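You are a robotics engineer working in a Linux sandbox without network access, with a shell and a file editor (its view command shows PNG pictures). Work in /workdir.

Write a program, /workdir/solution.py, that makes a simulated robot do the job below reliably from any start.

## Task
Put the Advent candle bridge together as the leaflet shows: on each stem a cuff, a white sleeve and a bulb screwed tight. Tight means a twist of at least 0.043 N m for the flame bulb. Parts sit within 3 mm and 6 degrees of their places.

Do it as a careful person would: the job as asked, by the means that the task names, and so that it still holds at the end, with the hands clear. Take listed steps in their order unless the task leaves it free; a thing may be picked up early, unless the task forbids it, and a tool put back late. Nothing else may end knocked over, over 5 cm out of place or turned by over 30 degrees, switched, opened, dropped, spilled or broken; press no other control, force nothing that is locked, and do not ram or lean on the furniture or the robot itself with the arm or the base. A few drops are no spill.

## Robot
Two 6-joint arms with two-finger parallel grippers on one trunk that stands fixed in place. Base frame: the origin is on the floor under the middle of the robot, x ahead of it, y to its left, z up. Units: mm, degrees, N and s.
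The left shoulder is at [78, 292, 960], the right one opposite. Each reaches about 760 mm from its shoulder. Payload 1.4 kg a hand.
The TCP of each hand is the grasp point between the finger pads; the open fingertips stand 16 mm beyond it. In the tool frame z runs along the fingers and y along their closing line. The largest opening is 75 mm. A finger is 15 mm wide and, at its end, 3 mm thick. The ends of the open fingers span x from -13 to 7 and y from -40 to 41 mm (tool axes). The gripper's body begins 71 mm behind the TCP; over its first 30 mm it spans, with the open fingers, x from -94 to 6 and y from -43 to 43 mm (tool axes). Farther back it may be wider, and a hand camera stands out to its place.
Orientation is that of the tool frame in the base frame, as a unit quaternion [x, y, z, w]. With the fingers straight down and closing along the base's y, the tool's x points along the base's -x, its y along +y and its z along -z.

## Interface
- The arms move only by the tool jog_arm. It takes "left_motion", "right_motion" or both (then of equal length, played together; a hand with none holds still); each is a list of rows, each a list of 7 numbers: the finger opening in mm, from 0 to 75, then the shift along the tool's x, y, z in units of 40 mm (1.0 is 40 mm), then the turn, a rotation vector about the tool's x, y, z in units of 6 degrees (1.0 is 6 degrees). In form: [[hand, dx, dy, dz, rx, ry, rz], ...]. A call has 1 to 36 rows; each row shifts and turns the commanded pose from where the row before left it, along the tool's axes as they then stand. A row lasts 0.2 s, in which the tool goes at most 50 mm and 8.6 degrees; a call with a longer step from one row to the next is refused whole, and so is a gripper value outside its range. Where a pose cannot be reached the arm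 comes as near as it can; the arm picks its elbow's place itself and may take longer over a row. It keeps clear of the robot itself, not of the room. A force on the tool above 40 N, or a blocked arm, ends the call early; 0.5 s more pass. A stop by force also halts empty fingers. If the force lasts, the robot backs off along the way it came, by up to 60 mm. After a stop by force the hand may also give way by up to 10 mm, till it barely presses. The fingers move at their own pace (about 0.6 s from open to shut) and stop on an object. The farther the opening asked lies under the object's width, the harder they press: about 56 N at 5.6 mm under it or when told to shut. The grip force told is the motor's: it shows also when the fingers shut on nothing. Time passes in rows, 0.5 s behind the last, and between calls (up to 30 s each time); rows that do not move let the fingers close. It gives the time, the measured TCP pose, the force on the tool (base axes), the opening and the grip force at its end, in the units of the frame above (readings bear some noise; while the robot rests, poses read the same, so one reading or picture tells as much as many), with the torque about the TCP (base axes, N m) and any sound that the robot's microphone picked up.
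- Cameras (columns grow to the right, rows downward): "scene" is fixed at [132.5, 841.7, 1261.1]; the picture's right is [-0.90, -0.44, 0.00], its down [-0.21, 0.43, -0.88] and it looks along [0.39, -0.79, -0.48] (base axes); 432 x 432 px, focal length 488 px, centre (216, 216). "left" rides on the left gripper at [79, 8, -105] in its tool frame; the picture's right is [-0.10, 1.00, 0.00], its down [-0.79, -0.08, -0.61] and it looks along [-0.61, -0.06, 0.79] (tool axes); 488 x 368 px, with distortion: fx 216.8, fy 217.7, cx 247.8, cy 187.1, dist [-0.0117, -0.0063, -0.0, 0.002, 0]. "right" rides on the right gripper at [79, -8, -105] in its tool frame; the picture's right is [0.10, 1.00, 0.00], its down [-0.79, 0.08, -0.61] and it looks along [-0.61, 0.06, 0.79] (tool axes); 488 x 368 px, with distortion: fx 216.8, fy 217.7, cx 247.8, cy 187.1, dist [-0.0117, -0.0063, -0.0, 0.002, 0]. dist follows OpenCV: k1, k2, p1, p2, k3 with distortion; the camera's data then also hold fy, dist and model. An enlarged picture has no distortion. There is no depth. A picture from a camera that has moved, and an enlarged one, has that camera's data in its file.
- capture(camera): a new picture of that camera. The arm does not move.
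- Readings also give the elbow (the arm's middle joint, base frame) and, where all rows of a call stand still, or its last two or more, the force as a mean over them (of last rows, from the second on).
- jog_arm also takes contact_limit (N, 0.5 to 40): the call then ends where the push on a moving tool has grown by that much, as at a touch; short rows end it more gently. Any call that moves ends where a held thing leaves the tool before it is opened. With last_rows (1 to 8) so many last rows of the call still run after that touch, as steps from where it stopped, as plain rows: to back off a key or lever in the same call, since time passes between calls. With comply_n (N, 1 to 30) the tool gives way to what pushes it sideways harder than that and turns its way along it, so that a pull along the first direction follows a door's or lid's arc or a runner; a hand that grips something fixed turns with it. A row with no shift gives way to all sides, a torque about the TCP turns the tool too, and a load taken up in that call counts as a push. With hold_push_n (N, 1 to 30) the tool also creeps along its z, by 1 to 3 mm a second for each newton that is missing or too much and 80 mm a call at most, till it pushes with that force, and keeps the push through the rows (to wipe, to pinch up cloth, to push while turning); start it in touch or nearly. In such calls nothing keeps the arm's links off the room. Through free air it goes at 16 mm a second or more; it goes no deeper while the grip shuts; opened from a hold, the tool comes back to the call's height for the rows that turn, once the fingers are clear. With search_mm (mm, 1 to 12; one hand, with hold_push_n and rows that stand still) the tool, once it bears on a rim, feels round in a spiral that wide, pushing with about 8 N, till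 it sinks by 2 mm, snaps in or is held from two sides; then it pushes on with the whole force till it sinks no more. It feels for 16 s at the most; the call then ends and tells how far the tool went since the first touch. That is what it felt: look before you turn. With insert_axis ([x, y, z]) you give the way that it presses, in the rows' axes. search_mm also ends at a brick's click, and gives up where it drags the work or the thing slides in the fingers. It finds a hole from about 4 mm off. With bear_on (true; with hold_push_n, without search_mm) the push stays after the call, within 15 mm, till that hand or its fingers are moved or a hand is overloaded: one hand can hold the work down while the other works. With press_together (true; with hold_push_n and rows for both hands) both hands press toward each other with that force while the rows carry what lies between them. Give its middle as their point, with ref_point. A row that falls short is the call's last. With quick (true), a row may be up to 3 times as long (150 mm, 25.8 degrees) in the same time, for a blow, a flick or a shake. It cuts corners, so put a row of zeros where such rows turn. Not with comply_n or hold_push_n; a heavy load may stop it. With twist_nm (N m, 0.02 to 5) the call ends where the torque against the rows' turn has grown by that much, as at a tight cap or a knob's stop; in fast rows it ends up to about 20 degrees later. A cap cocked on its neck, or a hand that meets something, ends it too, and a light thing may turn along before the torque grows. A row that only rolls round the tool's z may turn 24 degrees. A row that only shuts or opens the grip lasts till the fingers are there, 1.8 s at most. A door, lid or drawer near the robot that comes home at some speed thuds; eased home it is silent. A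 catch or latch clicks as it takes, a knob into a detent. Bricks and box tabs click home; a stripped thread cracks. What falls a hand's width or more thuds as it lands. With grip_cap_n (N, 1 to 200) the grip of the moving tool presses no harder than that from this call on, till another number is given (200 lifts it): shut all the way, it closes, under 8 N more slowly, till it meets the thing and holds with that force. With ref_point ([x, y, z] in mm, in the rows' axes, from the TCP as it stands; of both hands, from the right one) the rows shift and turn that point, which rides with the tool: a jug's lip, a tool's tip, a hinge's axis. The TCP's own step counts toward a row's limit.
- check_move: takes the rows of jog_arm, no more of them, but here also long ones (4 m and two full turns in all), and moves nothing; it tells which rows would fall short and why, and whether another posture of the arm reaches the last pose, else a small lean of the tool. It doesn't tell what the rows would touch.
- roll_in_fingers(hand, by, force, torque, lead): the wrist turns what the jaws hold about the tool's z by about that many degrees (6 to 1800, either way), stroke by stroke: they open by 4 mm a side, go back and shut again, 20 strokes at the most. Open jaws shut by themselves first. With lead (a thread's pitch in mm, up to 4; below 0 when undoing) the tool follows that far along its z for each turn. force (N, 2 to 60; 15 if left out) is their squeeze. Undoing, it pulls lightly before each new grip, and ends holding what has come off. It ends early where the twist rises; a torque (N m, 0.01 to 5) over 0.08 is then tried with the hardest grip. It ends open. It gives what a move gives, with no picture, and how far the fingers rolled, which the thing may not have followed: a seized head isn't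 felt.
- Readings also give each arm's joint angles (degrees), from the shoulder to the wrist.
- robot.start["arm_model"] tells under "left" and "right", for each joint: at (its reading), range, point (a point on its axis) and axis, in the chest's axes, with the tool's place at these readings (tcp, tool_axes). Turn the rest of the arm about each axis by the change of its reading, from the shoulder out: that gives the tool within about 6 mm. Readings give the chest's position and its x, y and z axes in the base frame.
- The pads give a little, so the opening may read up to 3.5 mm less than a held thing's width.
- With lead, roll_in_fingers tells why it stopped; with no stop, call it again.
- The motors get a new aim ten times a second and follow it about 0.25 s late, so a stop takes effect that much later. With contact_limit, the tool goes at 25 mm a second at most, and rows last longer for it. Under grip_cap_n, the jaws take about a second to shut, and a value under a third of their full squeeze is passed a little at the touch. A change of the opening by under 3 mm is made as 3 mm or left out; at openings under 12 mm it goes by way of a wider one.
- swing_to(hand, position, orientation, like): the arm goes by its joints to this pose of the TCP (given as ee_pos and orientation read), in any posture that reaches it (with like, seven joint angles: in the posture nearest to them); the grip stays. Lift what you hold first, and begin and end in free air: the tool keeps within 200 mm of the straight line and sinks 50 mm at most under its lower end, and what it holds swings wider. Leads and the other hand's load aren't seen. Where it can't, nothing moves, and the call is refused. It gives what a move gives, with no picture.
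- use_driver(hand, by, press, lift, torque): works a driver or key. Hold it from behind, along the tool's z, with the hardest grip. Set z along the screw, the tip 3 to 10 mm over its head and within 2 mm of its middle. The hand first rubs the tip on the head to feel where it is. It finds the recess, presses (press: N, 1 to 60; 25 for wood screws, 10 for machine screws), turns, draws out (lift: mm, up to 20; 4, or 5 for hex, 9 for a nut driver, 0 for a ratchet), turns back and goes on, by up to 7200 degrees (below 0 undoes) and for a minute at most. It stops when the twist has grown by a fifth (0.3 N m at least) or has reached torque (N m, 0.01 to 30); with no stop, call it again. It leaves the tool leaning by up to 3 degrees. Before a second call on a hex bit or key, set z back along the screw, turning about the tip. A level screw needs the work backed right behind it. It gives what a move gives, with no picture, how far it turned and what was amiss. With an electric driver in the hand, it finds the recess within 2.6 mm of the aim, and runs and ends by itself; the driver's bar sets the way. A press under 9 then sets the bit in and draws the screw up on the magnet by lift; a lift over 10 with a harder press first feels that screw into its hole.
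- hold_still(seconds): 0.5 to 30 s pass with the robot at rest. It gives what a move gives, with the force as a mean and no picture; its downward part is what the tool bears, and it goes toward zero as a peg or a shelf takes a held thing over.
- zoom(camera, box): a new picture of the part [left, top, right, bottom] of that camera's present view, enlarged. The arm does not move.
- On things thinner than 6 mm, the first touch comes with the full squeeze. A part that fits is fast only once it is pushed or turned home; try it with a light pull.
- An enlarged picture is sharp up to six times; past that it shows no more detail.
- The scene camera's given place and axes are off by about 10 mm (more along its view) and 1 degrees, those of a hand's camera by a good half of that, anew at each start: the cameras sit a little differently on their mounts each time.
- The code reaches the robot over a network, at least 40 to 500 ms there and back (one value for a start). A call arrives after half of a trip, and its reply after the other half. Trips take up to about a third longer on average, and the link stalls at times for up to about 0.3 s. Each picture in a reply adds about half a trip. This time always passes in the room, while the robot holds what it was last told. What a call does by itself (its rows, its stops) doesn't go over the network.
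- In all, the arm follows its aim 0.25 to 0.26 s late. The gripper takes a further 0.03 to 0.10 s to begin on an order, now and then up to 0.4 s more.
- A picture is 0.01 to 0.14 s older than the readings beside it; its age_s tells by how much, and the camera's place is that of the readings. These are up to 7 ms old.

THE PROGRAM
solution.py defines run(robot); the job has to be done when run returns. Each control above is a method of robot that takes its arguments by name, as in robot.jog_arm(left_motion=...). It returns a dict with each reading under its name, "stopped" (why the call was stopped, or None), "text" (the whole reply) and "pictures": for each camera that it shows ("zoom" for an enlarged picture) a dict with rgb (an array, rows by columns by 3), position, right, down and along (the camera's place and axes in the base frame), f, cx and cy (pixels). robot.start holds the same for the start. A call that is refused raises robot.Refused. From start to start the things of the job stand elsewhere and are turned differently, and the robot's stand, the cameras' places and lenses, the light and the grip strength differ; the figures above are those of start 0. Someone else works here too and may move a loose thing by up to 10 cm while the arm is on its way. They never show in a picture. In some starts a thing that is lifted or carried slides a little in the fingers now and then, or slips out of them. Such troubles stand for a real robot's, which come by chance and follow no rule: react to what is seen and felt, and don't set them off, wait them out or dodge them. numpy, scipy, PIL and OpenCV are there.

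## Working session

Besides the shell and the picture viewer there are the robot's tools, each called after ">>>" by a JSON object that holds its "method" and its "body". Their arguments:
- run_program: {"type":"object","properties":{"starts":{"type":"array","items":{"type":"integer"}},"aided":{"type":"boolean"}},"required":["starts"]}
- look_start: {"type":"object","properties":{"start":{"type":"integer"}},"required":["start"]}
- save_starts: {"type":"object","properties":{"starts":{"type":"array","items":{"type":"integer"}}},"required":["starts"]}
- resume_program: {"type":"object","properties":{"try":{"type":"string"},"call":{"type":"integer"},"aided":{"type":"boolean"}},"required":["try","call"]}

Start 0 reads:
t: 0.0
left_ee_pos: [279.7, 185.1, 1011.2]
left_orientation: [0.001, 1.0, 0.003, 0.003]
left_force: [-0.1, 0.8, 0.0]
left_ft_torque: [0.02, 0.02, -0.01]
left_opening: 75.0
left_finger_force: 0.0
left_joint angles: [23.8, 3.5, 0.0, 93.8, 82.4, 90.4, 23.7]
left_elbow: [92.8, 285.2, 1224.0]
right_ee_pos: [275.0, -446.1, 979.5]
right_orientation: [0.001, 1.0, -0.003, -0.006]
right_force: [0.0, 0.5, 0.6]
right_ft_torque: [0.01, 0.0, -0.04]
right_opening: 75.0
right_finger_force: 0.2
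right_joint angles: [-29.1, 5.8, 0.0, 98.7, 75.9, 90.6, -29.0]
right_elbow: [100.8, -323.0, 1223.0]
chest position: [0.0, -0.1, 960.0]
chest axes: [[1.0, -0.0002, 0.0], [0.0002, 1.0, 0.0], [0.0, 0.0, 1.0]]
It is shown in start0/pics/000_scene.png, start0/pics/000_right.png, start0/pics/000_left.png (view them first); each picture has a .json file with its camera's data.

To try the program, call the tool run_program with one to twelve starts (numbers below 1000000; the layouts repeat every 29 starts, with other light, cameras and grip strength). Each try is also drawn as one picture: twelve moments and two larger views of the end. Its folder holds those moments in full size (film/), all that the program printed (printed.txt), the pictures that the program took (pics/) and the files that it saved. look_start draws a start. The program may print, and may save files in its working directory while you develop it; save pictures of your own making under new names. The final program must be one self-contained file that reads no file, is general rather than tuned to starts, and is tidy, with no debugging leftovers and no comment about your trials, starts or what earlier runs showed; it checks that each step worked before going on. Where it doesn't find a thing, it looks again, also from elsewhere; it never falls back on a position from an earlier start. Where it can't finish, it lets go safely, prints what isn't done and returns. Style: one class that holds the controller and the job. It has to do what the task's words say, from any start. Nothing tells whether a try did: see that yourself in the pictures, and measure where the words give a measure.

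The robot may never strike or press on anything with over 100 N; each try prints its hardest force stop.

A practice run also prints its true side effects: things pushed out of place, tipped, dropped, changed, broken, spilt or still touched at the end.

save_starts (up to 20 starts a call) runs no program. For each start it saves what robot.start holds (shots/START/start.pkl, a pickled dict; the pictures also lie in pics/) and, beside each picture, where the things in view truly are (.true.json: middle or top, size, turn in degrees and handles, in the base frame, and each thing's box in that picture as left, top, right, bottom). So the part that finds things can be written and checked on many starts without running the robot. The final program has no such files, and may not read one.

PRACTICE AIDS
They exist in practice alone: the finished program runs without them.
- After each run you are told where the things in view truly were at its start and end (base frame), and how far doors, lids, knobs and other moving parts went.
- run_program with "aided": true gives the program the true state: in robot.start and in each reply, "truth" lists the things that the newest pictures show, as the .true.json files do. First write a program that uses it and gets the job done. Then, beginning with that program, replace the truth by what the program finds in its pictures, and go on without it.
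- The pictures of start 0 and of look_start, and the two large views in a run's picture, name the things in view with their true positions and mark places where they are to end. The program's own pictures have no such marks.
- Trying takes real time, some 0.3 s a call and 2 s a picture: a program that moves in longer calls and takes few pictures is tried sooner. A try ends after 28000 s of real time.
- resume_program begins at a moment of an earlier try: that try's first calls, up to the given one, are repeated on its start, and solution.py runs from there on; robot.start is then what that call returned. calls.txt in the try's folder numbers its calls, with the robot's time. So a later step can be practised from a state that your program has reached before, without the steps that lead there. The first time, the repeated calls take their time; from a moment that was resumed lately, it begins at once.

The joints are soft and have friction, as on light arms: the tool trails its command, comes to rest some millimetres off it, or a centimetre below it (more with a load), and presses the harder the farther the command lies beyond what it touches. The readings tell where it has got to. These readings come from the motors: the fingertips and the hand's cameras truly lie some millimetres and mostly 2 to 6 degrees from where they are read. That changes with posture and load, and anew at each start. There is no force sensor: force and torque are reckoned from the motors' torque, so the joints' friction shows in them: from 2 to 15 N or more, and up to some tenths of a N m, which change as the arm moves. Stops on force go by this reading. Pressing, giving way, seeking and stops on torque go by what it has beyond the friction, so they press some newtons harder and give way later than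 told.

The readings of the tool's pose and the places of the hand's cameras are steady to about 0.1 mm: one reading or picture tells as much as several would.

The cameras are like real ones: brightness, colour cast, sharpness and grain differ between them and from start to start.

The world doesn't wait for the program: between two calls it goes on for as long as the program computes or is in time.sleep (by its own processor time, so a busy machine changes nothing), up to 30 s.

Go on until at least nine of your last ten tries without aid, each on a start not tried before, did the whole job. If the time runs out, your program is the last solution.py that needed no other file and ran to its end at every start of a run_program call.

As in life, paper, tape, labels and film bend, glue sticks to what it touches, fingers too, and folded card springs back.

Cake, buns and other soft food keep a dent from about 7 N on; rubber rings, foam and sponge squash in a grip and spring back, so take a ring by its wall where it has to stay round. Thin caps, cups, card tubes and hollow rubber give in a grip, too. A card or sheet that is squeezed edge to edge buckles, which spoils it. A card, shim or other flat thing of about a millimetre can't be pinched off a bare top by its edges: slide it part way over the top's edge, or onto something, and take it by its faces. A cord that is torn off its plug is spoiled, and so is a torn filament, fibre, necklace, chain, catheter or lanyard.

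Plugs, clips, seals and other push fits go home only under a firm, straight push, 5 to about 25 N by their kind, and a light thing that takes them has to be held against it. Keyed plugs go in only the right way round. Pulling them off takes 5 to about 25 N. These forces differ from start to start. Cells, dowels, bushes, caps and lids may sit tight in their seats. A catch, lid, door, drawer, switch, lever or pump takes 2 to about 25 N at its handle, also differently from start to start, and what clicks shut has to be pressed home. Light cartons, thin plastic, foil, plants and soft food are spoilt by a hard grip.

```bash
cd /workdir; ls -laR . | head -50; cat start0/pics/*.json; nproc; free -g; python3 -c "import numpy, scipy, cv2, PIL; print(numpy.__version__, scipy.__version__, cv2.__version__, PIL.__version__)"; pip list 2>/dev/null
```

```text
.:
total 16
drwxr-xr-x  4 agent agent 4096 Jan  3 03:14 .
drwxr-xr-x 22 root  root  4096 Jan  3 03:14 ..
drwxr-xr-x  2 agent agent 4096 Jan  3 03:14 pics
drwxr-xr-x  3 agent agent 4096 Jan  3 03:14 start0

./pics:
total 8
drwxr-xr-x 2 agent agent 4096 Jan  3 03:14 .
drwxr-xr-x 4 agent agent 4096 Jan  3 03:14 ..

./start0:
total 12
drwxr-xr-x 3 agent agent 4096 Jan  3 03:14 .
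drwxr-xr-x 4 agent agent 4096 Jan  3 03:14 ..
drwxr-xr-x 2 agent agent 4096 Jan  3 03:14 pics

./start0/pics:
total 860
drwxr-xr-x 2 agent agent   4096 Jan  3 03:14 .
drwxr-xr-x 3 agent agent   4096 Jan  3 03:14 ..
-rw-r--r-- 1 agent agent    273 Jan  1  1970 000_left.json
-rw-r--r-- 1 agent agent 283946 Jan  1  1970 000_left.png
-rw-r--r-- 1 agent agent    270 Jan  1  1970 000_right.json
-rw-r--r-- 1 agent agent 252796 Jan  1  1970 000_right.png
-rw-r--r-- 1 agent agent    197 Jan  1  1970 000_scene.json
-rw-r--r-- 1 agent agent 316319 Jan  1  1970 000_scene.png
{"position": [200.5, 192.0, 1115.6], "right": [0.0975, 0.9952, 0.0055], "down": [0.7827, -0.0801, 0.6172], "along": [0.6147, -0.0559, -0.7868], "f": 216.8, "cx": 247.8, "cy": 187.1, "fy": 217.7, "dist": [-0.0117, -0.0063, -0.0, 0.002, 0], "model": "radial", "age_s": 0.042}{"position": [197.5, -453.8, 1083.9], "right": [-0.0979, 0.9952, -0.005], "down": [0.7939, 0.0811, 0.6026], "along": [0.6002, 0.055, -0.798], "f": 216.8, "cx": 247.8, "cy": 187.1, "fy": 217.7, "dist": [-0.0117, -0.0063, -0.0, 0.002, 0], "model": "radial", "age_s": 0.02}{"position": [132.5, 841.7, 1261.1], "right": [-0.8988, -0.4384, 0.0], "down": [-0.2092, 0.4289, -0.8788], "along": [0.3853, -0.7899, -0.4771], "f": 488.2, "cx": 216.0, "cy": 216.0, "age_s": 0.026}2
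               total        used        free      shared  buff/cache   available
Mem:               3           0           3           0           0           3
Swap:              0           0           0
2.3.5 1.16.1 4.12.0 12.3.0
```

View /workdir/start0/pics/000_scene.png

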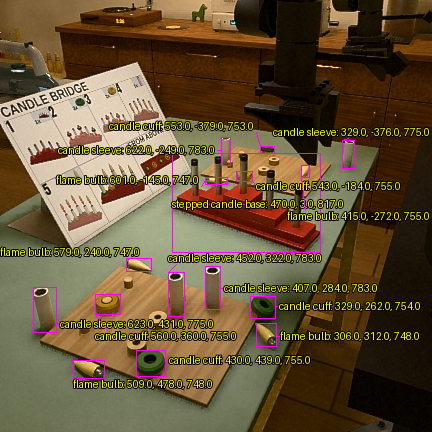

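View /workdir/start0/pics/000_right.png

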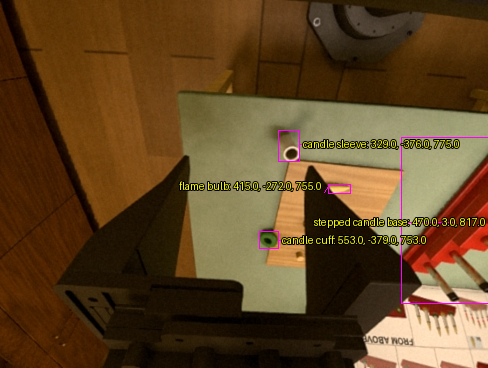

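View /workdir/start0/pics/000_left.png

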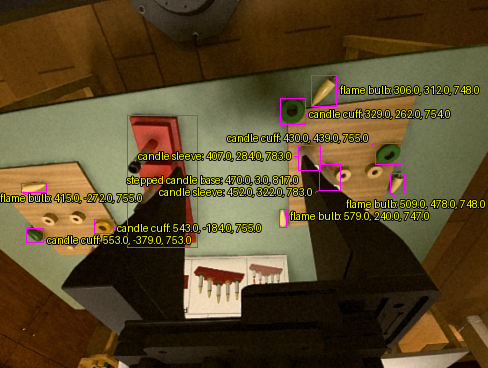

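>>> {"method": "save_starts", "body": {"starts": [0,1,2,3,4,5,6,7,8,9,10,11,12,13,14,15,16,17,18,19]}}

```text
shots/0: start.pkl, pics/000_scene.true.json, pics/000_right.true.json, pics/000_left.true.json
shots/1: start.pkl, pics/000_scene.true.json, pics/000_right.true.json, pics/000_left.true.json
shots/2: start.pkl, pics/000_scene.true.json, pics/000_right.true.json, pics/000_left.true.json
shots/3: start.pkl, pics/000_scene.true.json, pics/000_right.true.json, pics/000_left.true.json
shots/4: start.pkl, pics/000_scene.true.json, pics/000_right.true.json, pics/000_left.true.json
shots/5: start.pkl, pics/000_scene.true.json, pics/000_right.true.json, pics/000_left.true.json
shots/6: start.pkl, pics/000_scene.true.json, pics/000_right.true.json, pics/000_left.true.json
shots/7: start.pkl, pics/000_scene.true.json, pics/000_right.true.json, pics/000_left.true.json
shots/8: start.pkl, pics/000_scene.true.json, pics/000_right.true.json, pics/000_left.true.json
shots/9: start.pkl, pics/000_scene.true.json, pics/000_right.true.json, pics/000_left.true.json
shots/10: start.pkl, pics/000_scene.true.json, pics/000_right.true.json, pics/000_left.true.json
shots/11: start.pkl, pics/000_scene.true.json, pics/000_right.true.json, pics/000_left.true.json
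shots/12: start.pkl, pics/000_scene.true.json, pics/000_right.true.json, pics/000_left.true.json
shots/13: start.pkl, pics/000_scene.true.json, pics/000_right.true.json, pics/000_left.true.json
shots/14: start.pkl, pics/000_scene.true.json, pics/000_right.true.json, pics/000_left.true.json
shots/15: start.pkl, pics/000_scene.true.json, pics/000_right.true.json, pics/000_left.true.json
shots/16: start.pkl, pics/000_scene.true.json, pics/000_right.true.json, pics/000_left.true.json
shots/17: start.pkl, pics/000_scene.true.json, pics/000_right.true.json, pics/000_left.true.json
shots/18: start.pkl, pics/000_scene.true.json, pics/000_right.true.json, pics/000_left.true.json
shots/19: start.pkl, pics/000_scene.true.json, pics/000_right.true.json, pics/000_left.true.json
```

>>> {"method": "look_start", "body": {"start": 1}}

```text
t: 0.0
left_ee_pos: [336.8, 205.6, 980.3]
left_orientation: [0.001, 1.0, -0.003, 0.0]
left_force: [-0.6, 0.1, 0.0]
left_ft_torque: [-0.02, 0.02, 0.0]
left_opening: 75.0
left_finger_force: 0.1
left_joint angles: [16.2, 13.4, 0.0, 89.4, 77.0, 89.6, 16.1]
left_elbow: [137.9, 277.0, 1217.0]
right_ee_pos: [289.7, -422.2, 977.3]
right_orientation: [0.001, 1.0, -0.005, -0.002]
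right_force: [0.9, -0.6, -0.1]
right_ft_torque: [-0.02, 0.01, 0.01]
right_opening: 75.0
right_finger_force: 0.0
right_joint angles: [-23.7, 6.0, 0.0, 99.0, 75.0, 90.6, -23.6]
right_elbow: [102.9, -319.1, 1223.2]
chest position: [-0.1, 0.1, 960.0]
chest axes: [[1.0, -0.0002, 0.0], [0.0002, 1.0, 0.0], [0.0, 0.0, 1.0]]
pictures: runs/002_start1/pics/000_scene.png, runs/002_start1/pics/000_right.png, runs/002_start1/pics/000_left.png
```

```bash
cd /workdir; ls -R shots/0 runs; cat shots/0/pics/*.true.json; python3 -c "
import pickle
s=pickle.load(open('shots/0/start.pkl','rb'))
for k,v in s.items():
    if k=='pictures':
        for c,p in v.items(): print(c,{a:(b if a!='rgb' else (b.shape,b.dtype)) for a,b in p.items()})
    else: print(k,repr(v))
"
```

```text
runs:
002_start1

runs/002_start1:
pics

runs/002_start1/pics:
000_left.json
000_left.png
000_right.json
000_right.png
000_scene.json
000_scene.png

shots/0:
pics
start.pkl

shots/0/pics:
000_left.json
000_left.png
000_left.true.json
000_right.json
000_right.png
000_right.true.json
000_scene.json
000_scene.png
000_scene.true.json
{"time_s": 0.0, "things": [{"name": "stepped candle base", "centre": [470.0, 3.0, 817.0], "size": [324.0, 80.0, 155.0], "yaw": 171.0, "tilt": 0, "foot_top_z": [740.0, 895.0], "box": [127, 115, 197, 247]}, {"name": "candle cuff", "centre": [430.0, 439.0, 755.0], "size": [40.0, 40.0, 14.0], "yaw": 78.0, "tilt": 0, "foot_top_z": [748.0, 762.0], "box": [375, 143, 401, 164]}, {"name": "candle sleeve", "centre": [623.0, 431.0, 775.0], "size": [22.0, 22.0, 70.0], "yaw": 33.0, "tilt": 0, "foot_top_z": [740.0, 810.0]}, {"name": "candle cuff", "centre": [560.0, 360.0, 755.0], "size": [40.0, 40.0, 14.0], "yaw": 99.0, "tilt": 0, "foot_top_z": [748.0, 762.0]}, {"name": "candle sleeve", "centre": [407.0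, 284.0, 783.0], "size": [22.0, 22.0, 70.0], "yaw": -78.0, "tilt": 0, "foot_top_z": [748.0, 818.0], "box": [298, 145, 320, 170]}, {"name": "candle cuff", "centre": [329.0, 262.0, 754.0], "size": [40.0, 40.0, 14.0], "yaw": 114.0, "tilt": 25, "foot_top_z": [738.0, 769.0], "box": [280, 98, 305, 124]}, {"name": "candle sleeve", "centre": [452.0, 322.0, 783.0], "size": [22.0, 22.0, 70.0], "yaw": -46.0, "tilt": 0, "foot_top_z": [748.0, 818.0], "box": [319, 164, 340, 190]}, {"name": "candle cuff", "centre": [543.0, -184.0, 755.0], "size": [40.0, 40.0, 14.0], "yaw": -106.0, "tilt": 0, "foot_top_z": [748.0, 762.0], "box": [94, 219, 113, 233]}, {"name": "candle sleeve", "centre": [329.0, -376.0, 775.0], "size": [22.0, 22.0, 70.0], "yaw": -4.0, "tilt": 0, "foot_top_z": [740.0, 810.0]}, {"name": "candle cuff", "centre": [553.0, -379.0, 753.0], "size": [40.0, 40.0, 14.0], "yaw": 7.0, "tilt": 21, "foot_top_z": [738.0, 767.0], "box": [26, 228, 43, 242]}, {"name": "candle sleeve", "centre": [622.0, -249.0, 783.0], "size": [22.0, 22.0, 70.0], "yaw": 76.0, "tilt": 0, "foot_top_z": [748.0, 818.0]}, {"name": "flame bulb", "centre": [509.0, 478.0, 748.0], "size": [17.0, 17.0, 53.0], "yaw": 80.0, "tilt": 92, "foot_top_z": [736.0, 760.0], "box": [390, 173, 404, 193]}, {"name": "flame bulb", "centre": [579.0, 240.0, 747.0], "size": [17.0, 17.0, 53.0], "yaw": 93.0, "tilt": 96, "foot_top_z": [732.0, 761.0], "box": [279, 209, 286, 227]}, {"name": "flame bulb", "centre": [306.0, 312.0, 748.0], "size": [17.0, 17.0, 53.0], "yaw": -129.0, "tilt": 92, "foot_top_z": [736.0, 760.0], "box": [311, 75, 336, 106]}, {"name": "flame bulb", "centre": [601.0, -145.0, 747.0], "size": [17.0, 17.0, 53.0], "yaw": 126.0, "tilt": 96, "foot_top_z": [732.0, 761.0]}, {"name": "flame bulb", "centre": [415.0, -272.0, 755.0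], "size": [17.0, 17.0, 53.0], "yaw": 8.0, "tilt": 96, "foot_top_z": [740.0, 769.0], "box": [21, 183, 46, 192]}]}{"time_s": 0.0, "things": [{"name": "stepped candle base", "centre": [470.0, 3.0, 817.0], "size": [324.0, 80.0, 155.0], "yaw": 171.0, "tilt": 0, "foot_top_z": [740.0, 895.0], "box": [401, 137, 510, 303]}, {"name": "candle cuff", "centre": [430.0, 439.0, 755.0], "size": [40.0, 40.0, 14.0], "yaw": 78.0, "tilt": 0, "foot_top_z": [748.0, 762.0]}, {"name": "candle sleeve", "centre": [623.0, 431.0, 775.0], "size": [22.0, 22.0, 70.0], "yaw": 33.0, "tilt": 0, "foot_top_z": [740.0, 810.0]}, {"name": "candle cuff", "centre": [560.0, 360.0, 755.0], "size": [40.0, 40.0, 14.0], "yaw": 99.0, "tilt": 0, "foot_top_z": [748.0, 762.0]}, {"name": "candle sleeve", "centre": [407.0, 284.0, 783.0], "size": [22.0, 22.0, 70.0], "yaw": -78.0, "tilt": 0, "foot_top_z": [748.0, 818.0]}, {"name": "candle cuff", "centre": [329.0, 262.0, 754.0], "size": [40.0, 40.0, 14.0], "yaw": 114.0, "tilt": 25, "foot_top_z": [738.0, 769.0]}, {"name": "candle sleeve", "centre": [452.0, 322.0, 783.0], "size": [22.0, 22.0, 70.0], "yaw": -46.0, "tilt": 0, "foot_top_z": [748.0, 818.0]}, {"name": "candle cuff", "centre": [543.0, -184.0, 755.0], "size": [40.0, 40.0, 14.0], "yaw": -106.0, "tilt": 0, "foot_top_z": [748.0, 762.0]}, {"name": "candle sleeve", "centre": [329.0, -376.0, 775.0], "size": [22.0, 22.0, 70.0], "yaw": -4.0, "tilt": 0, "foot_top_z": [740.0, 810.0], "box": [278, 130, 299, 161]}, {"name": "candle cuff", "centre": [553.0, -379.0, 753.0], "size": [40.0, 40.0, 14.0], "yaw": 7.0, "tilt": 21, "foot_top_z": [738.0, 767.0], "box": [259, 231, 278, 248]}, {"name": "candle sleeve", "centre": [622.0, -249.0, 783.0], "size": [22.0, 22.0, 70.0], "yaw": 76.0, "tilt": 0, "foot_top_z": [748.0, 818.0]}, {"name":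 "flame bulb", "centre": [509.0, 478.0, 748.0], "size": [17.0, 17.0, 53.0], "yaw": 80.0, "tilt": 92, "foot_top_z": [736.0, 760.0]}, {"name": "flame bulb", "centre": [579.0, 240.0, 747.0], "size": [17.0, 17.0, 53.0], "yaw": 93.0, "tilt": 96, "foot_top_z": [732.0, 761.0]}, {"name": "flame bulb", "centre": [306.0, 312.0, 748.0], "size": [17.0, 17.0, 53.0], "yaw": -129.0, "tilt": 92, "foot_top_z": [736.0, 760.0]}, {"name": "flame bulb", "centre": [601.0, -145.0, 747.0], "size": [17.0, 17.0, 53.0], "yaw": 126.0, "tilt": 96, "foot_top_z": [732.0, 761.0]}, {"name": "flame bulb", "centre": [415.0, -272.0, 755.0], "size": [17.0, 17.0, 53.0], "yaw": 8.0, "tilt": 96, "foot_top_z": [740.0, 769.0], "box": [328, 184, 350, 193]}]}{"time_s": 0.0, "things": [{"name": "stepped candle base", "centre": [470.0, 3.0, 817.0], "size": [324.0, 80.0, 155.0], "yaw": 171.0, "tilt": 0, "foot_top_z": [740.0, 895.0], "box": [172, 153, 320, 252]}, {"name": "candle cuff", "centre": [430.0, 439.0, 755.0], "size": [40.0, 40.0, 14.0], "yaw": 78.0, "tilt": 0, "foot_top_z": [748.0, 762.0], "box": [136, 350, 165, 376]}, {"name": "candle sleeve", "centre": [623.0, 431.0, 775.0], "size": [22.0, 22.0, 70.0], "yaw": 33.0, "tilt": 0, "foot_top_z": [740.0, 810.0], "box": [33, 287, 56, 332]}, {"name": "candle cuff", "centre": [560.0, 360.0, 755.0], "size": [40.0, 40.0, 14.0], "yaw": 99.0, "tilt": 0, "foot_top_z": [748.0, 762.0], "box": [95, 294, 120, 314]}, {"name": "candle sleeve", "centre": [407.0, 284.0, 783.0], "size": [22.0, 22.0, 70.0], "yaw": -78.0, "tilt": 0, "foot_top_z": [748.0, 818.0], "box": [205, 266, 220, 309]}, {"name": "candle cuff", "centre": [329.0, 262.0, 754.0], "size": [40.0, 40.0, 14.0], "yaw": 114.0, "tilt": 25, "foot_top_z": [738.0, 769.0], "box": [250, 296, 275, 318]}, {"name": "candle sleeve",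 "centre": [452.0, 322.0, 783.0], "size": [22.0, 22.0, 70.0], "yaw": -46.0, "tilt": 0, "foot_top_z": [748.0, 818.0], "box": [168, 272, 184, 316]}, {"name": "candle cuff", "centre": [543.0, -184.0, 755.0], "size": [40.0, 40.0, 14.0], "yaw": -106.0, "tilt": 0, "foot_top_z": [748.0, 762.0], "box": [236, 171, 252, 181]}, {"name": "candle sleeve", "centre": [329.0, -376.0, 775.0], "size": [22.0, 22.0, 70.0], "yaw": -4.0, "tilt": 0, "foot_top_z": [740.0, 810.0], "box": [342, 140, 354, 168]}, {"name": "candle cuff", "centre": [553.0, -379.0, 753.0], "size": [40.0, 40.0, 14.0], "yaw": 7.0, "tilt": 21, "foot_top_z": [738.0, 767.0], "box": [260, 146, 274, 153]}, {"name": "candle sleeve", "centre": [622.0, -249.0, 783.0], "size": [22.0, 22.0, 70.0], "yaw": 76.0, "tilt": 0, "foot_top_z": [748.0, 818.0], "box": [221, 137, 230, 165]}, {"name": "flame bulb", "centre": [509.0, 478.0, 748.0], "size": [17.0, 17.0, 53.0], "yaw": 80.0, "tilt": 92, "foot_top_z": [736.0, 760.0], "box": [73, 360, 104, 378]}, {"name": "flame bulb", "centre": [579.0, 240.0, 747.0], "size": [17.0, 17.0, 53.0], "yaw": 93.0, "tilt": 96, "foot_top_z": [732.0, 761.0], "box": [126, 258, 151, 271]}, {"name": "flame bulb", "centre": [306.0, 312.0, 748.0], "size": [17.0, 17.0, 53.0], "yaw": -129.0, "tilt": 92, "foot_top_z": [736.0, 760.0], "box": [256, 323, 276, 346]}, {"name": "flame bulb", "centre": [601.0, -145.0, 747.0], "size": [17.0, 17.0, 53.0], "yaw": 126.0, "tilt": 96, "foot_top_z": [732.0, 761.0], "box": [205, 177, 227, 184]}, {"name": "flame bulb", "centre": [415.0, -272.0, 755.0], "size": [17.0, 17.0, 53.0], "yaw": 8.0, "tilt": 96, "foot_top_z": [740.0, 769.0], "box": [301, 165, 309, 177]}]}stopped None
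text 't: 0.0\nleft_ee_pos: [279.7, 185.1, 1011.2]\nleft_orientation: [0.001, 1.0, 0.003, 0.003]\nleft_force: [-0.1, 0.8, 0.0]\nleft_ft_torque: [0.02, 0.02, -0.01]\nleft_opening: 75.0\nleft_finger_force: 0.0\nleft_joint angles: [23.8, 3.5, 0.0, 93.8, 82.4, 90.4, 23.7]\nleft_elbow: [92.8, 285.2, 1224.0]\nright_ee_pos: [275.0, -446.1, 979.5]\nright_orientation: [0.001, 1.0, -0.003, -0.006]\nright_force: [0.0, 0.5, 0.6]\nright_ft_torque: [0.01, 0.0, -0.04]\nright_opening: 75.0\nright_finger_force: 0.2\nright_joint angles: [-29.1, 5.8, 0.0, 98.7, 75.9, 90.6, -29.0]\nright_elbow: [100.8, -323.0, 1223.0]\nchest position: [0.0, -0.1, 960.0]\nchest axes: [[1.0, -0.0002, 0.0], [0.0002, 1.0, 0.0], [0.0, 0.0, 1.0]]'
t 0.0
left_ee_pos [279.7, 185.1, 1011.2]
left_orientation [0.001, 1.0, 0.003, 0.003]
left_force [-0.1, 0.8, 0.0]
left_ft_torque [0.02, 0.02, -0.01]
left_opening 75.0
left_finger_force 0.0
left_joint angles [23.8, 3.5, 0.0, 93.8, 82.4, 90.4, 23.7]
left_elbow [92.8, 285.2, 1224.0]
right_ee_pos [275.0, -446.1, 979.5]
right_orientation [0.001, 1.0, -0.003, -0.006]
right_force [0.0, 0.5, 0.6]
right_ft_torque [0.01, 0.0, -0.04]
right_opening 75.0
right_finger_force 0.2
right_joint angles [-29.1, 5.8, 0.0, 98.7, 75.9, 90.6, -29.0]
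right_elbow [100.8, -323.0, 1223.0]
chest position [0.0, -0.1, 960.0]
chest axes [[1.0, -0.0002, 0.0], [0.0002, 1.0, 0.0], [0.0, 0.0, 1.0]]
scene {'position': array([ 132.5,  841.7, 1261.1]), 'right': array([-0.8988, -0.4384,  0.    ]), 'down': array([-0.2092,  0.4289, -0.8788]), 'along': array([ 0.3853, -0.7899, -0.4771]), 'f': 488.2, 'cx': 216.0, 'cy': 216.0, 'age_s': 0.026, 'rgb': ((432, 432, 3), dtype('uint8'))}
right {'position': array([ 197.5, -453.8, 1083.9]), 'right': array([-0.0979,  0.9952, -0.005 ]), 'down': array([0.7939, 0.0811, 0.6026]), 'along': array([ 0.6002,  0.055 , -0.798 ]), 'f': 216.8, 'cx': 247.8, 'cy': 187.1, 'fy': 217.7, 'dist': array([-0.0117, -0.0063, -0.    ,  0.002 ,  0.    ]), 'model': 'radial', 'age_s': 0.02, 'rgb': ((368, 488, 3), dtype('uint8'))}
left {'position': array([ 200.5,  192. , 1115.6]), 'right': array([0.0975, 0.9952, 0.0055]), 'down': array([ 0.7827, -0.0801,  0.6172]), 'along': array([ 0.6147, -0.0559, -0.7868]), 'f': 216.8, 'cx': 247.8, 'cy': 187.1, 'fy': 217.7, 'dist': array([-0.0117, -0.0063, -0.    ,  0.002 ,  0.    ]), 'model': 'radial', 'age_s': 0.042, 'rgb': ((368, 488, 3), dtype('uint8'))}
arm_model {'left': {'at': [23.76, 3.51, 0.0, 93.85, 82.42, 90.39, 23.69], 'range': [[-148.0, 173.0], [-88.0, 118.0], [0.0, 0.0], [2.0, 175.0], [-88.0, 88.0], [2.0, 178.0], [-118.0, 118.0]], 'point': [[60.0, 300.0, -40.9], [78.3, 291.9, 0.0], [78.3, 291.9, 0.0], [93.1, 285.4, 263.5], [322.5, 184.4, 291.7], [358.9, 168.4, 217.8], [323.0, 184.5, 182.4]], 'axis': [[0.0, 0.0, -1.0], [0.4029, 0.9152, 0.0], [0.0, 0.0, 0.0], [0.4029, 0.9152, 0.0], [0.4029, 0.9152, 0.0], [0.9152, -0.4029, 0.004], [-0.0064, -0.0046, 1.0]], 'slides': [False, False, False, False, False, False, False], 'tcp': [279.8, 185.1, 51.1], 'tool_axes': [[-1.0, 0.0012, -0.0064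], [0.0012, 1.0, 0.0046], [0.0064, 0.0046, -1.0]]}, 'right': {'at': [-29.07, 5.84, 0.0, 98.67, 75.91, 90.64, -29.02], 'range': [[-148.0, 173.0], [-88.0, 118.0], [0.0, 0.0], [2.0, 175.0], [-88.0, 88.0], [2.0, 178.0], [-118.0, 118.0]], 'point': [[60.0, -300.0, -40.9], [77.5, -309.7, 0.0], [77.5, -309.7, 0.0], [101.0, -322.7, 262.6], [321.4, -445.3, 259.3], [355.4, -464.3, 185.0], [320.5, -445.3, 150.0]], 'axis': [[0.0, 0.0, 1.0], [0.4859, 0.874, 0.0], [0.0, 0.0, 0.0], [0.4859, 0.874, 0.0], [0.4859, 0.874, 0.0], [-0.874, 0.4859, 0.0074], [-0.0118, -0.0061, -0.9999]], 'slides': [False, False, False, False, False, False, False], 'tcp': [274.9, -446.0, 19.6], 'tool_axes': [[-0.9999, 0.0008, 0.0118], [0.0008, 1.0, -0.0061], [-0.0118, -0.0061, -0.9999]]}}
```

View /workdir/runs/002_start1/pics/000_scene.png

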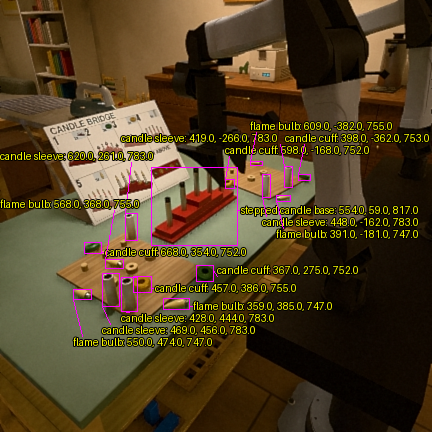

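```bash
cd /workdir; mkdir -p tmp; cat > mont.py <<'E'
import sys, numpy as np
from PIL import Image, ImageDraw
def mont(files,out,cols=3,scale=1,labels=True):
    ims=[Image.open(f).convert('RGB') for f in files]
    w=int(max(i.width for i in ims)*scale);h=int(max(i.height for i in ims)*scale)
    rows=(len(ims)+cols-1)//cols
    M=Image.new('RGB',(w*cols,h*rows))
    for k,i in enumerate(ims):
        i=i.resize((int(i.width*scale),int(i.height*scale)),Image.LANCZOS)
        if labels: ImageDraw.Draw(i).text((2,2),'/'.join(files[k].split('/')[-3:]),fill=(255,255,0))
        M.paste(i,((k%cols)*w,(k//cols)*h))
    M.save(out)
if __name__=='__main__':
    mont(sys.argv[4:],sys.argv[1],int(sys.argv[2]),float(sys.argv[3]))
E
python3 mont.py tmp/a.png 1 3 shots/0/pics/000_scene.png
python3 mont.py tmp/b.png 4 1 shots/{0,1,2,3,4,5,6,7,8,9,10,11}/pics/000_scene.png
python3 - <<'E'
import json,glob
for s in range(20):
    t=json.load(open(f'/workdir/shots/{s}/pics/000_scene.true.json'))['things']
    c=json.load(open(f'/workdir/shots/{s}/pics/000_scene.json'))
    b=[x for x in t if 'base' in x['name']][0]
    from collections import Counter
    print(s,b['centre'],b['size'],b['yaw'],b['foot_top_z'],dict(Counter(x['name'] for x in t)),c['position'],c['f'])
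E
```

```text
0 [470.0, 3.0, 817.0] [324.0, 80.0, 155.0] 171.0 [740.0, 895.0] {'stepped candle base': 1, 'candle cuff': 5, 'candle sleeve': 5, 'flame bulb': 5} [132.5, 841.7, 1261.1] 488.2
1 [554.0, 59.0, 817.0] [324.0, 80.0, 155.0] -89.0 [740.0, 895.0] {'stepped candle base': 1, 'candle cuff': 5, 'candle sleeve': 5, 'flame bulb': 5} [-24.8, 770.4, 1255.6] 354.1
2 [488.0, 85.0, 817.0] [324.0, 80.0, 155.0] 63.0 [740.0, 895.0] {'stepped candle base': 1, 'candle cuff': 5, 'candle sleeve': 5, 'flame bulb': 5} [-309.2, 692.5, 1166.3] 405.6
3 [483.0, 25.0, 817.0] [324.0, 80.0, 155.0] 176.0 [740.0, 895.0] {'stepped candle base': 1, 'candle cuff': 5, 'candle sleeve': 5, 'flame bulb': 5} [185.0, -883.2, 1088.5] 472.5
4 [476.0, 66.0, 817.0] [324.0, 80.0, 155.0] 131.0 [740.0, 895.0] {'stepped candle base': 1, 'candle cuff': 5, 'candle sleeve': 5, 'flame bulb': 5} [-1076.5, 1490.9, 1682.1] 593.5
5 [472.0, 13.0, 817.0] [324.0, 80.0, 155.0] 168.0 [740.0, 895.0] {'stepped candle base': 1, 'candle cuff': 5, 'candle sleeve': 5, 'flame bulb': 5} [52.1, 1673.2, 1275.8] 593.5
6 [482.0, 47.0, 817.0] [324.0, 80.0, 155.0] -84.0 [740.0, 895.0] {'stepped candle base': 1, 'candle cuff': 5, 'candle sleeve': 5, 'flame bulb': 5} [308.4, -865.9, 1302.8] 421.5
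7 [481.0, -255.0, 817.0] [324.0, 80.0, 155.0] 23.0 [740.0, 895.0] {'stepped candle base': 1, 'candle cuff': 5, 'candle sleeve': 5, 'flame bulb': 5} [-22.7, -1363.7, 1275.4] 593.5
8 [470.0, -262.0, 817.0] [324.0, 80.0, 155.0] -151.0 [740.0, 895.0] {'stepped candle base': 1, 'candle cuff': 5, 'candle sleeve': 5, 'flame bulb': 5} [204.9, -1086.3, 1235.4] 405.6
9 [485.0, -15.0, 817.0] [324.0, 80.0, 155.0] -71.0 [740.0, 895.0] {'stepped candle base': 1, 'candle cuff': 5, 'candle sleeve': 5, 'flame bulb': 5} [177.3, -1263.0, 1196.8] 593.5
10 [525.0, -8.0, 817.0] [324.0, 80.0, 155.0] 173.0 [740.0, 895.0] {'stepped candle base': 1, 'candle cuff': 5, 'candle sleeve': 5, 'flame bulb': 5} [-18.2, 1526.3, 1551.6] 593.5
11 [447.0, 125.0, 817.0] [324.0, 80.0, 155.0] -38.0 [740.0, 895.0] {'stepped candle base': 1, 'candle cuff': 5, 'candle sleeve': 5, 'flame bulb': 5} [255.5, 989.5, 1219.1] 363.3
12 [485.0, 36.0, 817.0] [324.0, 80.0, 155.0] 8.0 [740.0, 895.0] {'stepped candle base': 1, 'candle cuff': 5, 'candle sleeve': 5, 'flame bulb': 5} [72.2, -1063.6, 1280.1] 593.5
13 [551.0, 21.0, 817.0] [324.0, 80.0, 155.0] -89.0 [740.0, 895.0] {'stepped candle base': 1, 'candle cuff': 5, 'candle sleeve': 5, 'flame bulb': 5} [190.6, 1195.4, 1411.8] 593.5
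14 [468.0, 47.0, 817.0] [324.0, 80.0, 155.0] 103.0 [740.0, 895.0] {'stepped candle base': 1, 'candle cuff': 5, 'candle sleeve': 5, 'flame bulb': 5} [178.4, 314.4, 1814.6] 428.3
15 [523.0, -166.0, 817.0] [324.0, 80.0, 155.0] 19.0 [740.0, 895.0] {'stepped candle base': 1, 'candle cuff': 5, 'candle sleeve': 5, 'flame bulb': 5} [-92.8, -827.1, 1108.6] 384.0
16 [434.0, 42.0, 817.0] [324.0, 80.0, 155.0] 175.0 [740.0, 895.0] {'stepped candle base': 1, 'candle cuff': 5, 'candle sleeve': 5, 'flame bulb': 5} [174.9, -1528.3, 1472.9] 593.5
17 [486.0, -16.0, 817.0] [324.0, 80.0, 155.0] -68.0 [740.0, 895.0] {'stepped candle base': 1, 'candle cuff': 5, 'candle sleeve': 5, 'flame bulb': 5} [210.6, -900.3, 1138.0] 469.3
18 [527.0, 71.0, 817.0] [324.0, 80.0, 155.0] 39.0 [740.0, 895.0] {'stepped candle base': 1, 'candle cuff': 5, 'candle sleeve': 5, 'flame bulb': 5} [-737.1, 2352.2, 1999.0] 593.5
19 [528.0, 82.0, 817.0] [324.0, 80.0, 155.0] -67.0 [740.0, 895.0] {'stepped candle base': 1, 'candle cuff': 5, 'candle sleeve': 5, 'flame bulb': 5} [-5.6, 835.7, 1305.6] 496.4
```

View /workdir/tmp/a.png

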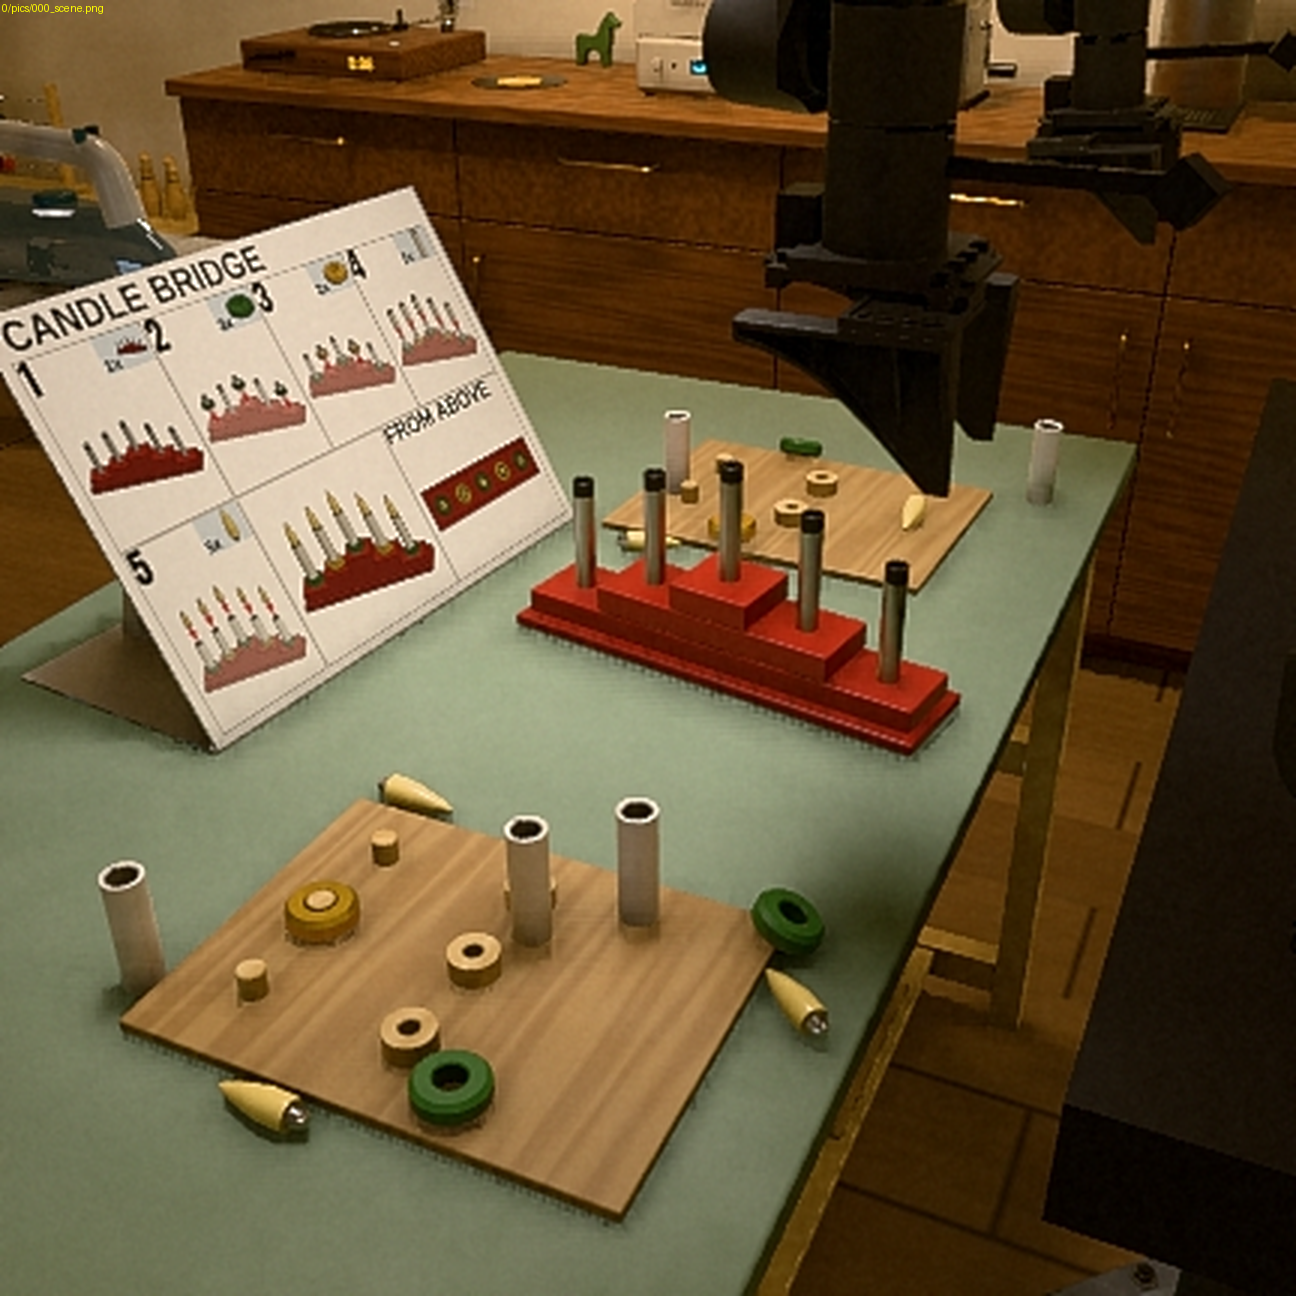

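View /workdir/tmp/b.png

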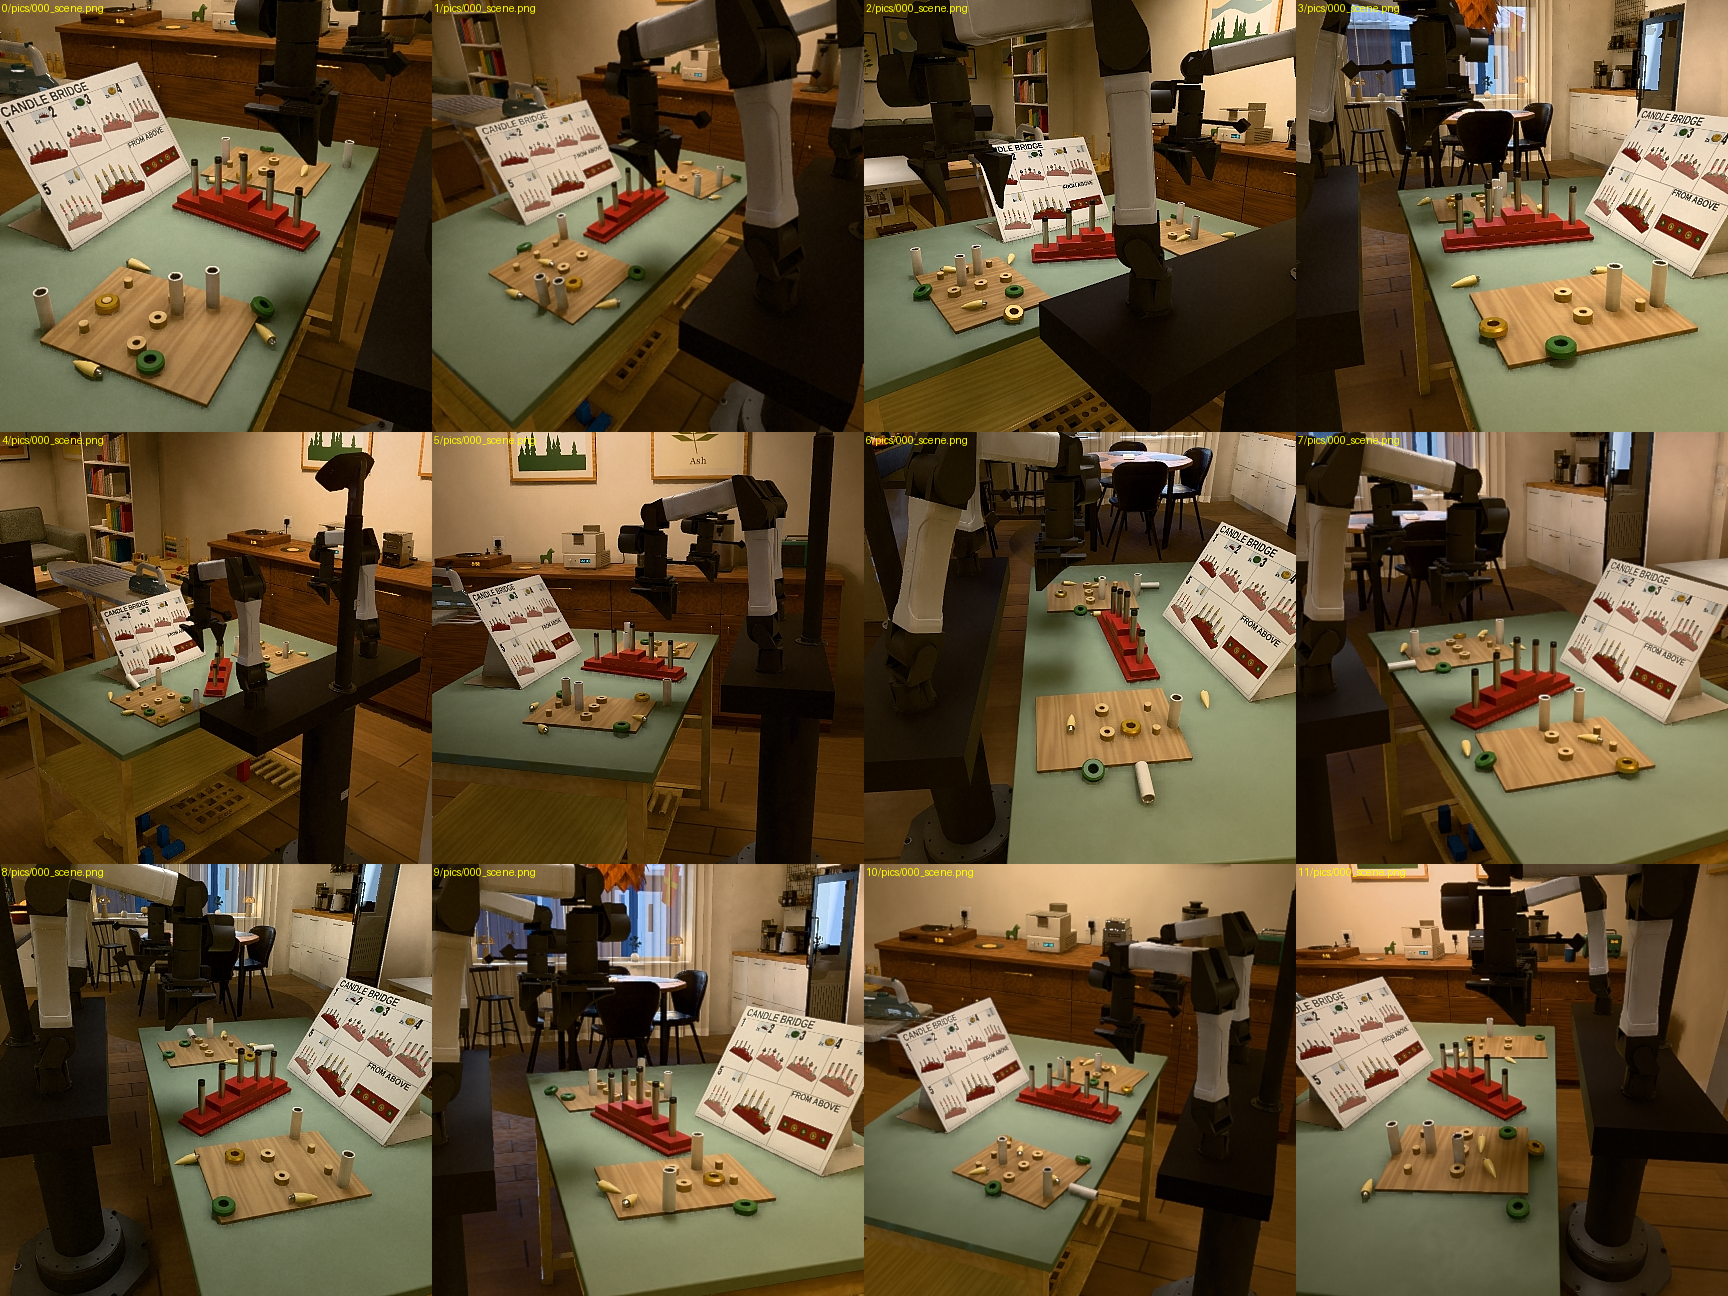

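>>> {"method": "save_starts", "body": {"starts": [20,21,22,23,24,25,26,27,28,29,30,31,58,59,87,88]}}

```text
shots/20: start.pkl, pics/000_scene.true.json, pics/000_right.true.json, pics/000_left.true.json
shots/21: start.pkl, pics/000_scene.true.json, pics/000_right.true.json, pics/000_left.true.json
shots/22: start.pkl, pics/000_scene.true.json, pics/000_right.true.json, pics/000_left.true.json
shots/23: start.pkl, pics/000_scene.true.json, pics/000_right.true.json, pics/000_left.true.json
shots/24: start.pkl, pics/000_scene.true.json, pics/000_right.true.json, pics/000_left.true.json
shots/25: start.pkl, pics/000_scene.true.json, pics/000_right.true.json, pics/000_left.true.json
shots/26: start.pkl, pics/000_scene.true.json, pics/000_right.true.json, pics/000_left.true.json
shots/27: start.pkl, pics/000_scene.true.json, pics/000_right.true.json, pics/000_left.true.json
shots/28: start.pkl, pics/000_scene.true.json, pics/000_right.true.json, pics/000_left.true.json
shots/29: start.pkl, pics/000_scene.true.json, pics/000_right.true.json, pics/000_left.true.json
shots/30: start.pkl, pics/000_scene.true.json, pics/000_right.true.json, pics/000_left.true.json
shots/31: start.pkl, pics/000_scene.true.json, pics/000_right.true.json, pics/000_left.true.json
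shots/58: start.pkl, pics/000_scene.true.json, pics/000_right.true.json, pics/000_left.true.json
shots/59: start.pkl, pics/000_scene.true.json, pics/000_right.true.json, pics/000_left.true.json
shots/87: start.pkl, pics/000_scene.true.json, pics/000_right.true.json, pics/000_left.true.json
shots/88: start.pkl, pics/000_scene.true.json, pics/000_right.true.json, pics/000_left.true.json
```

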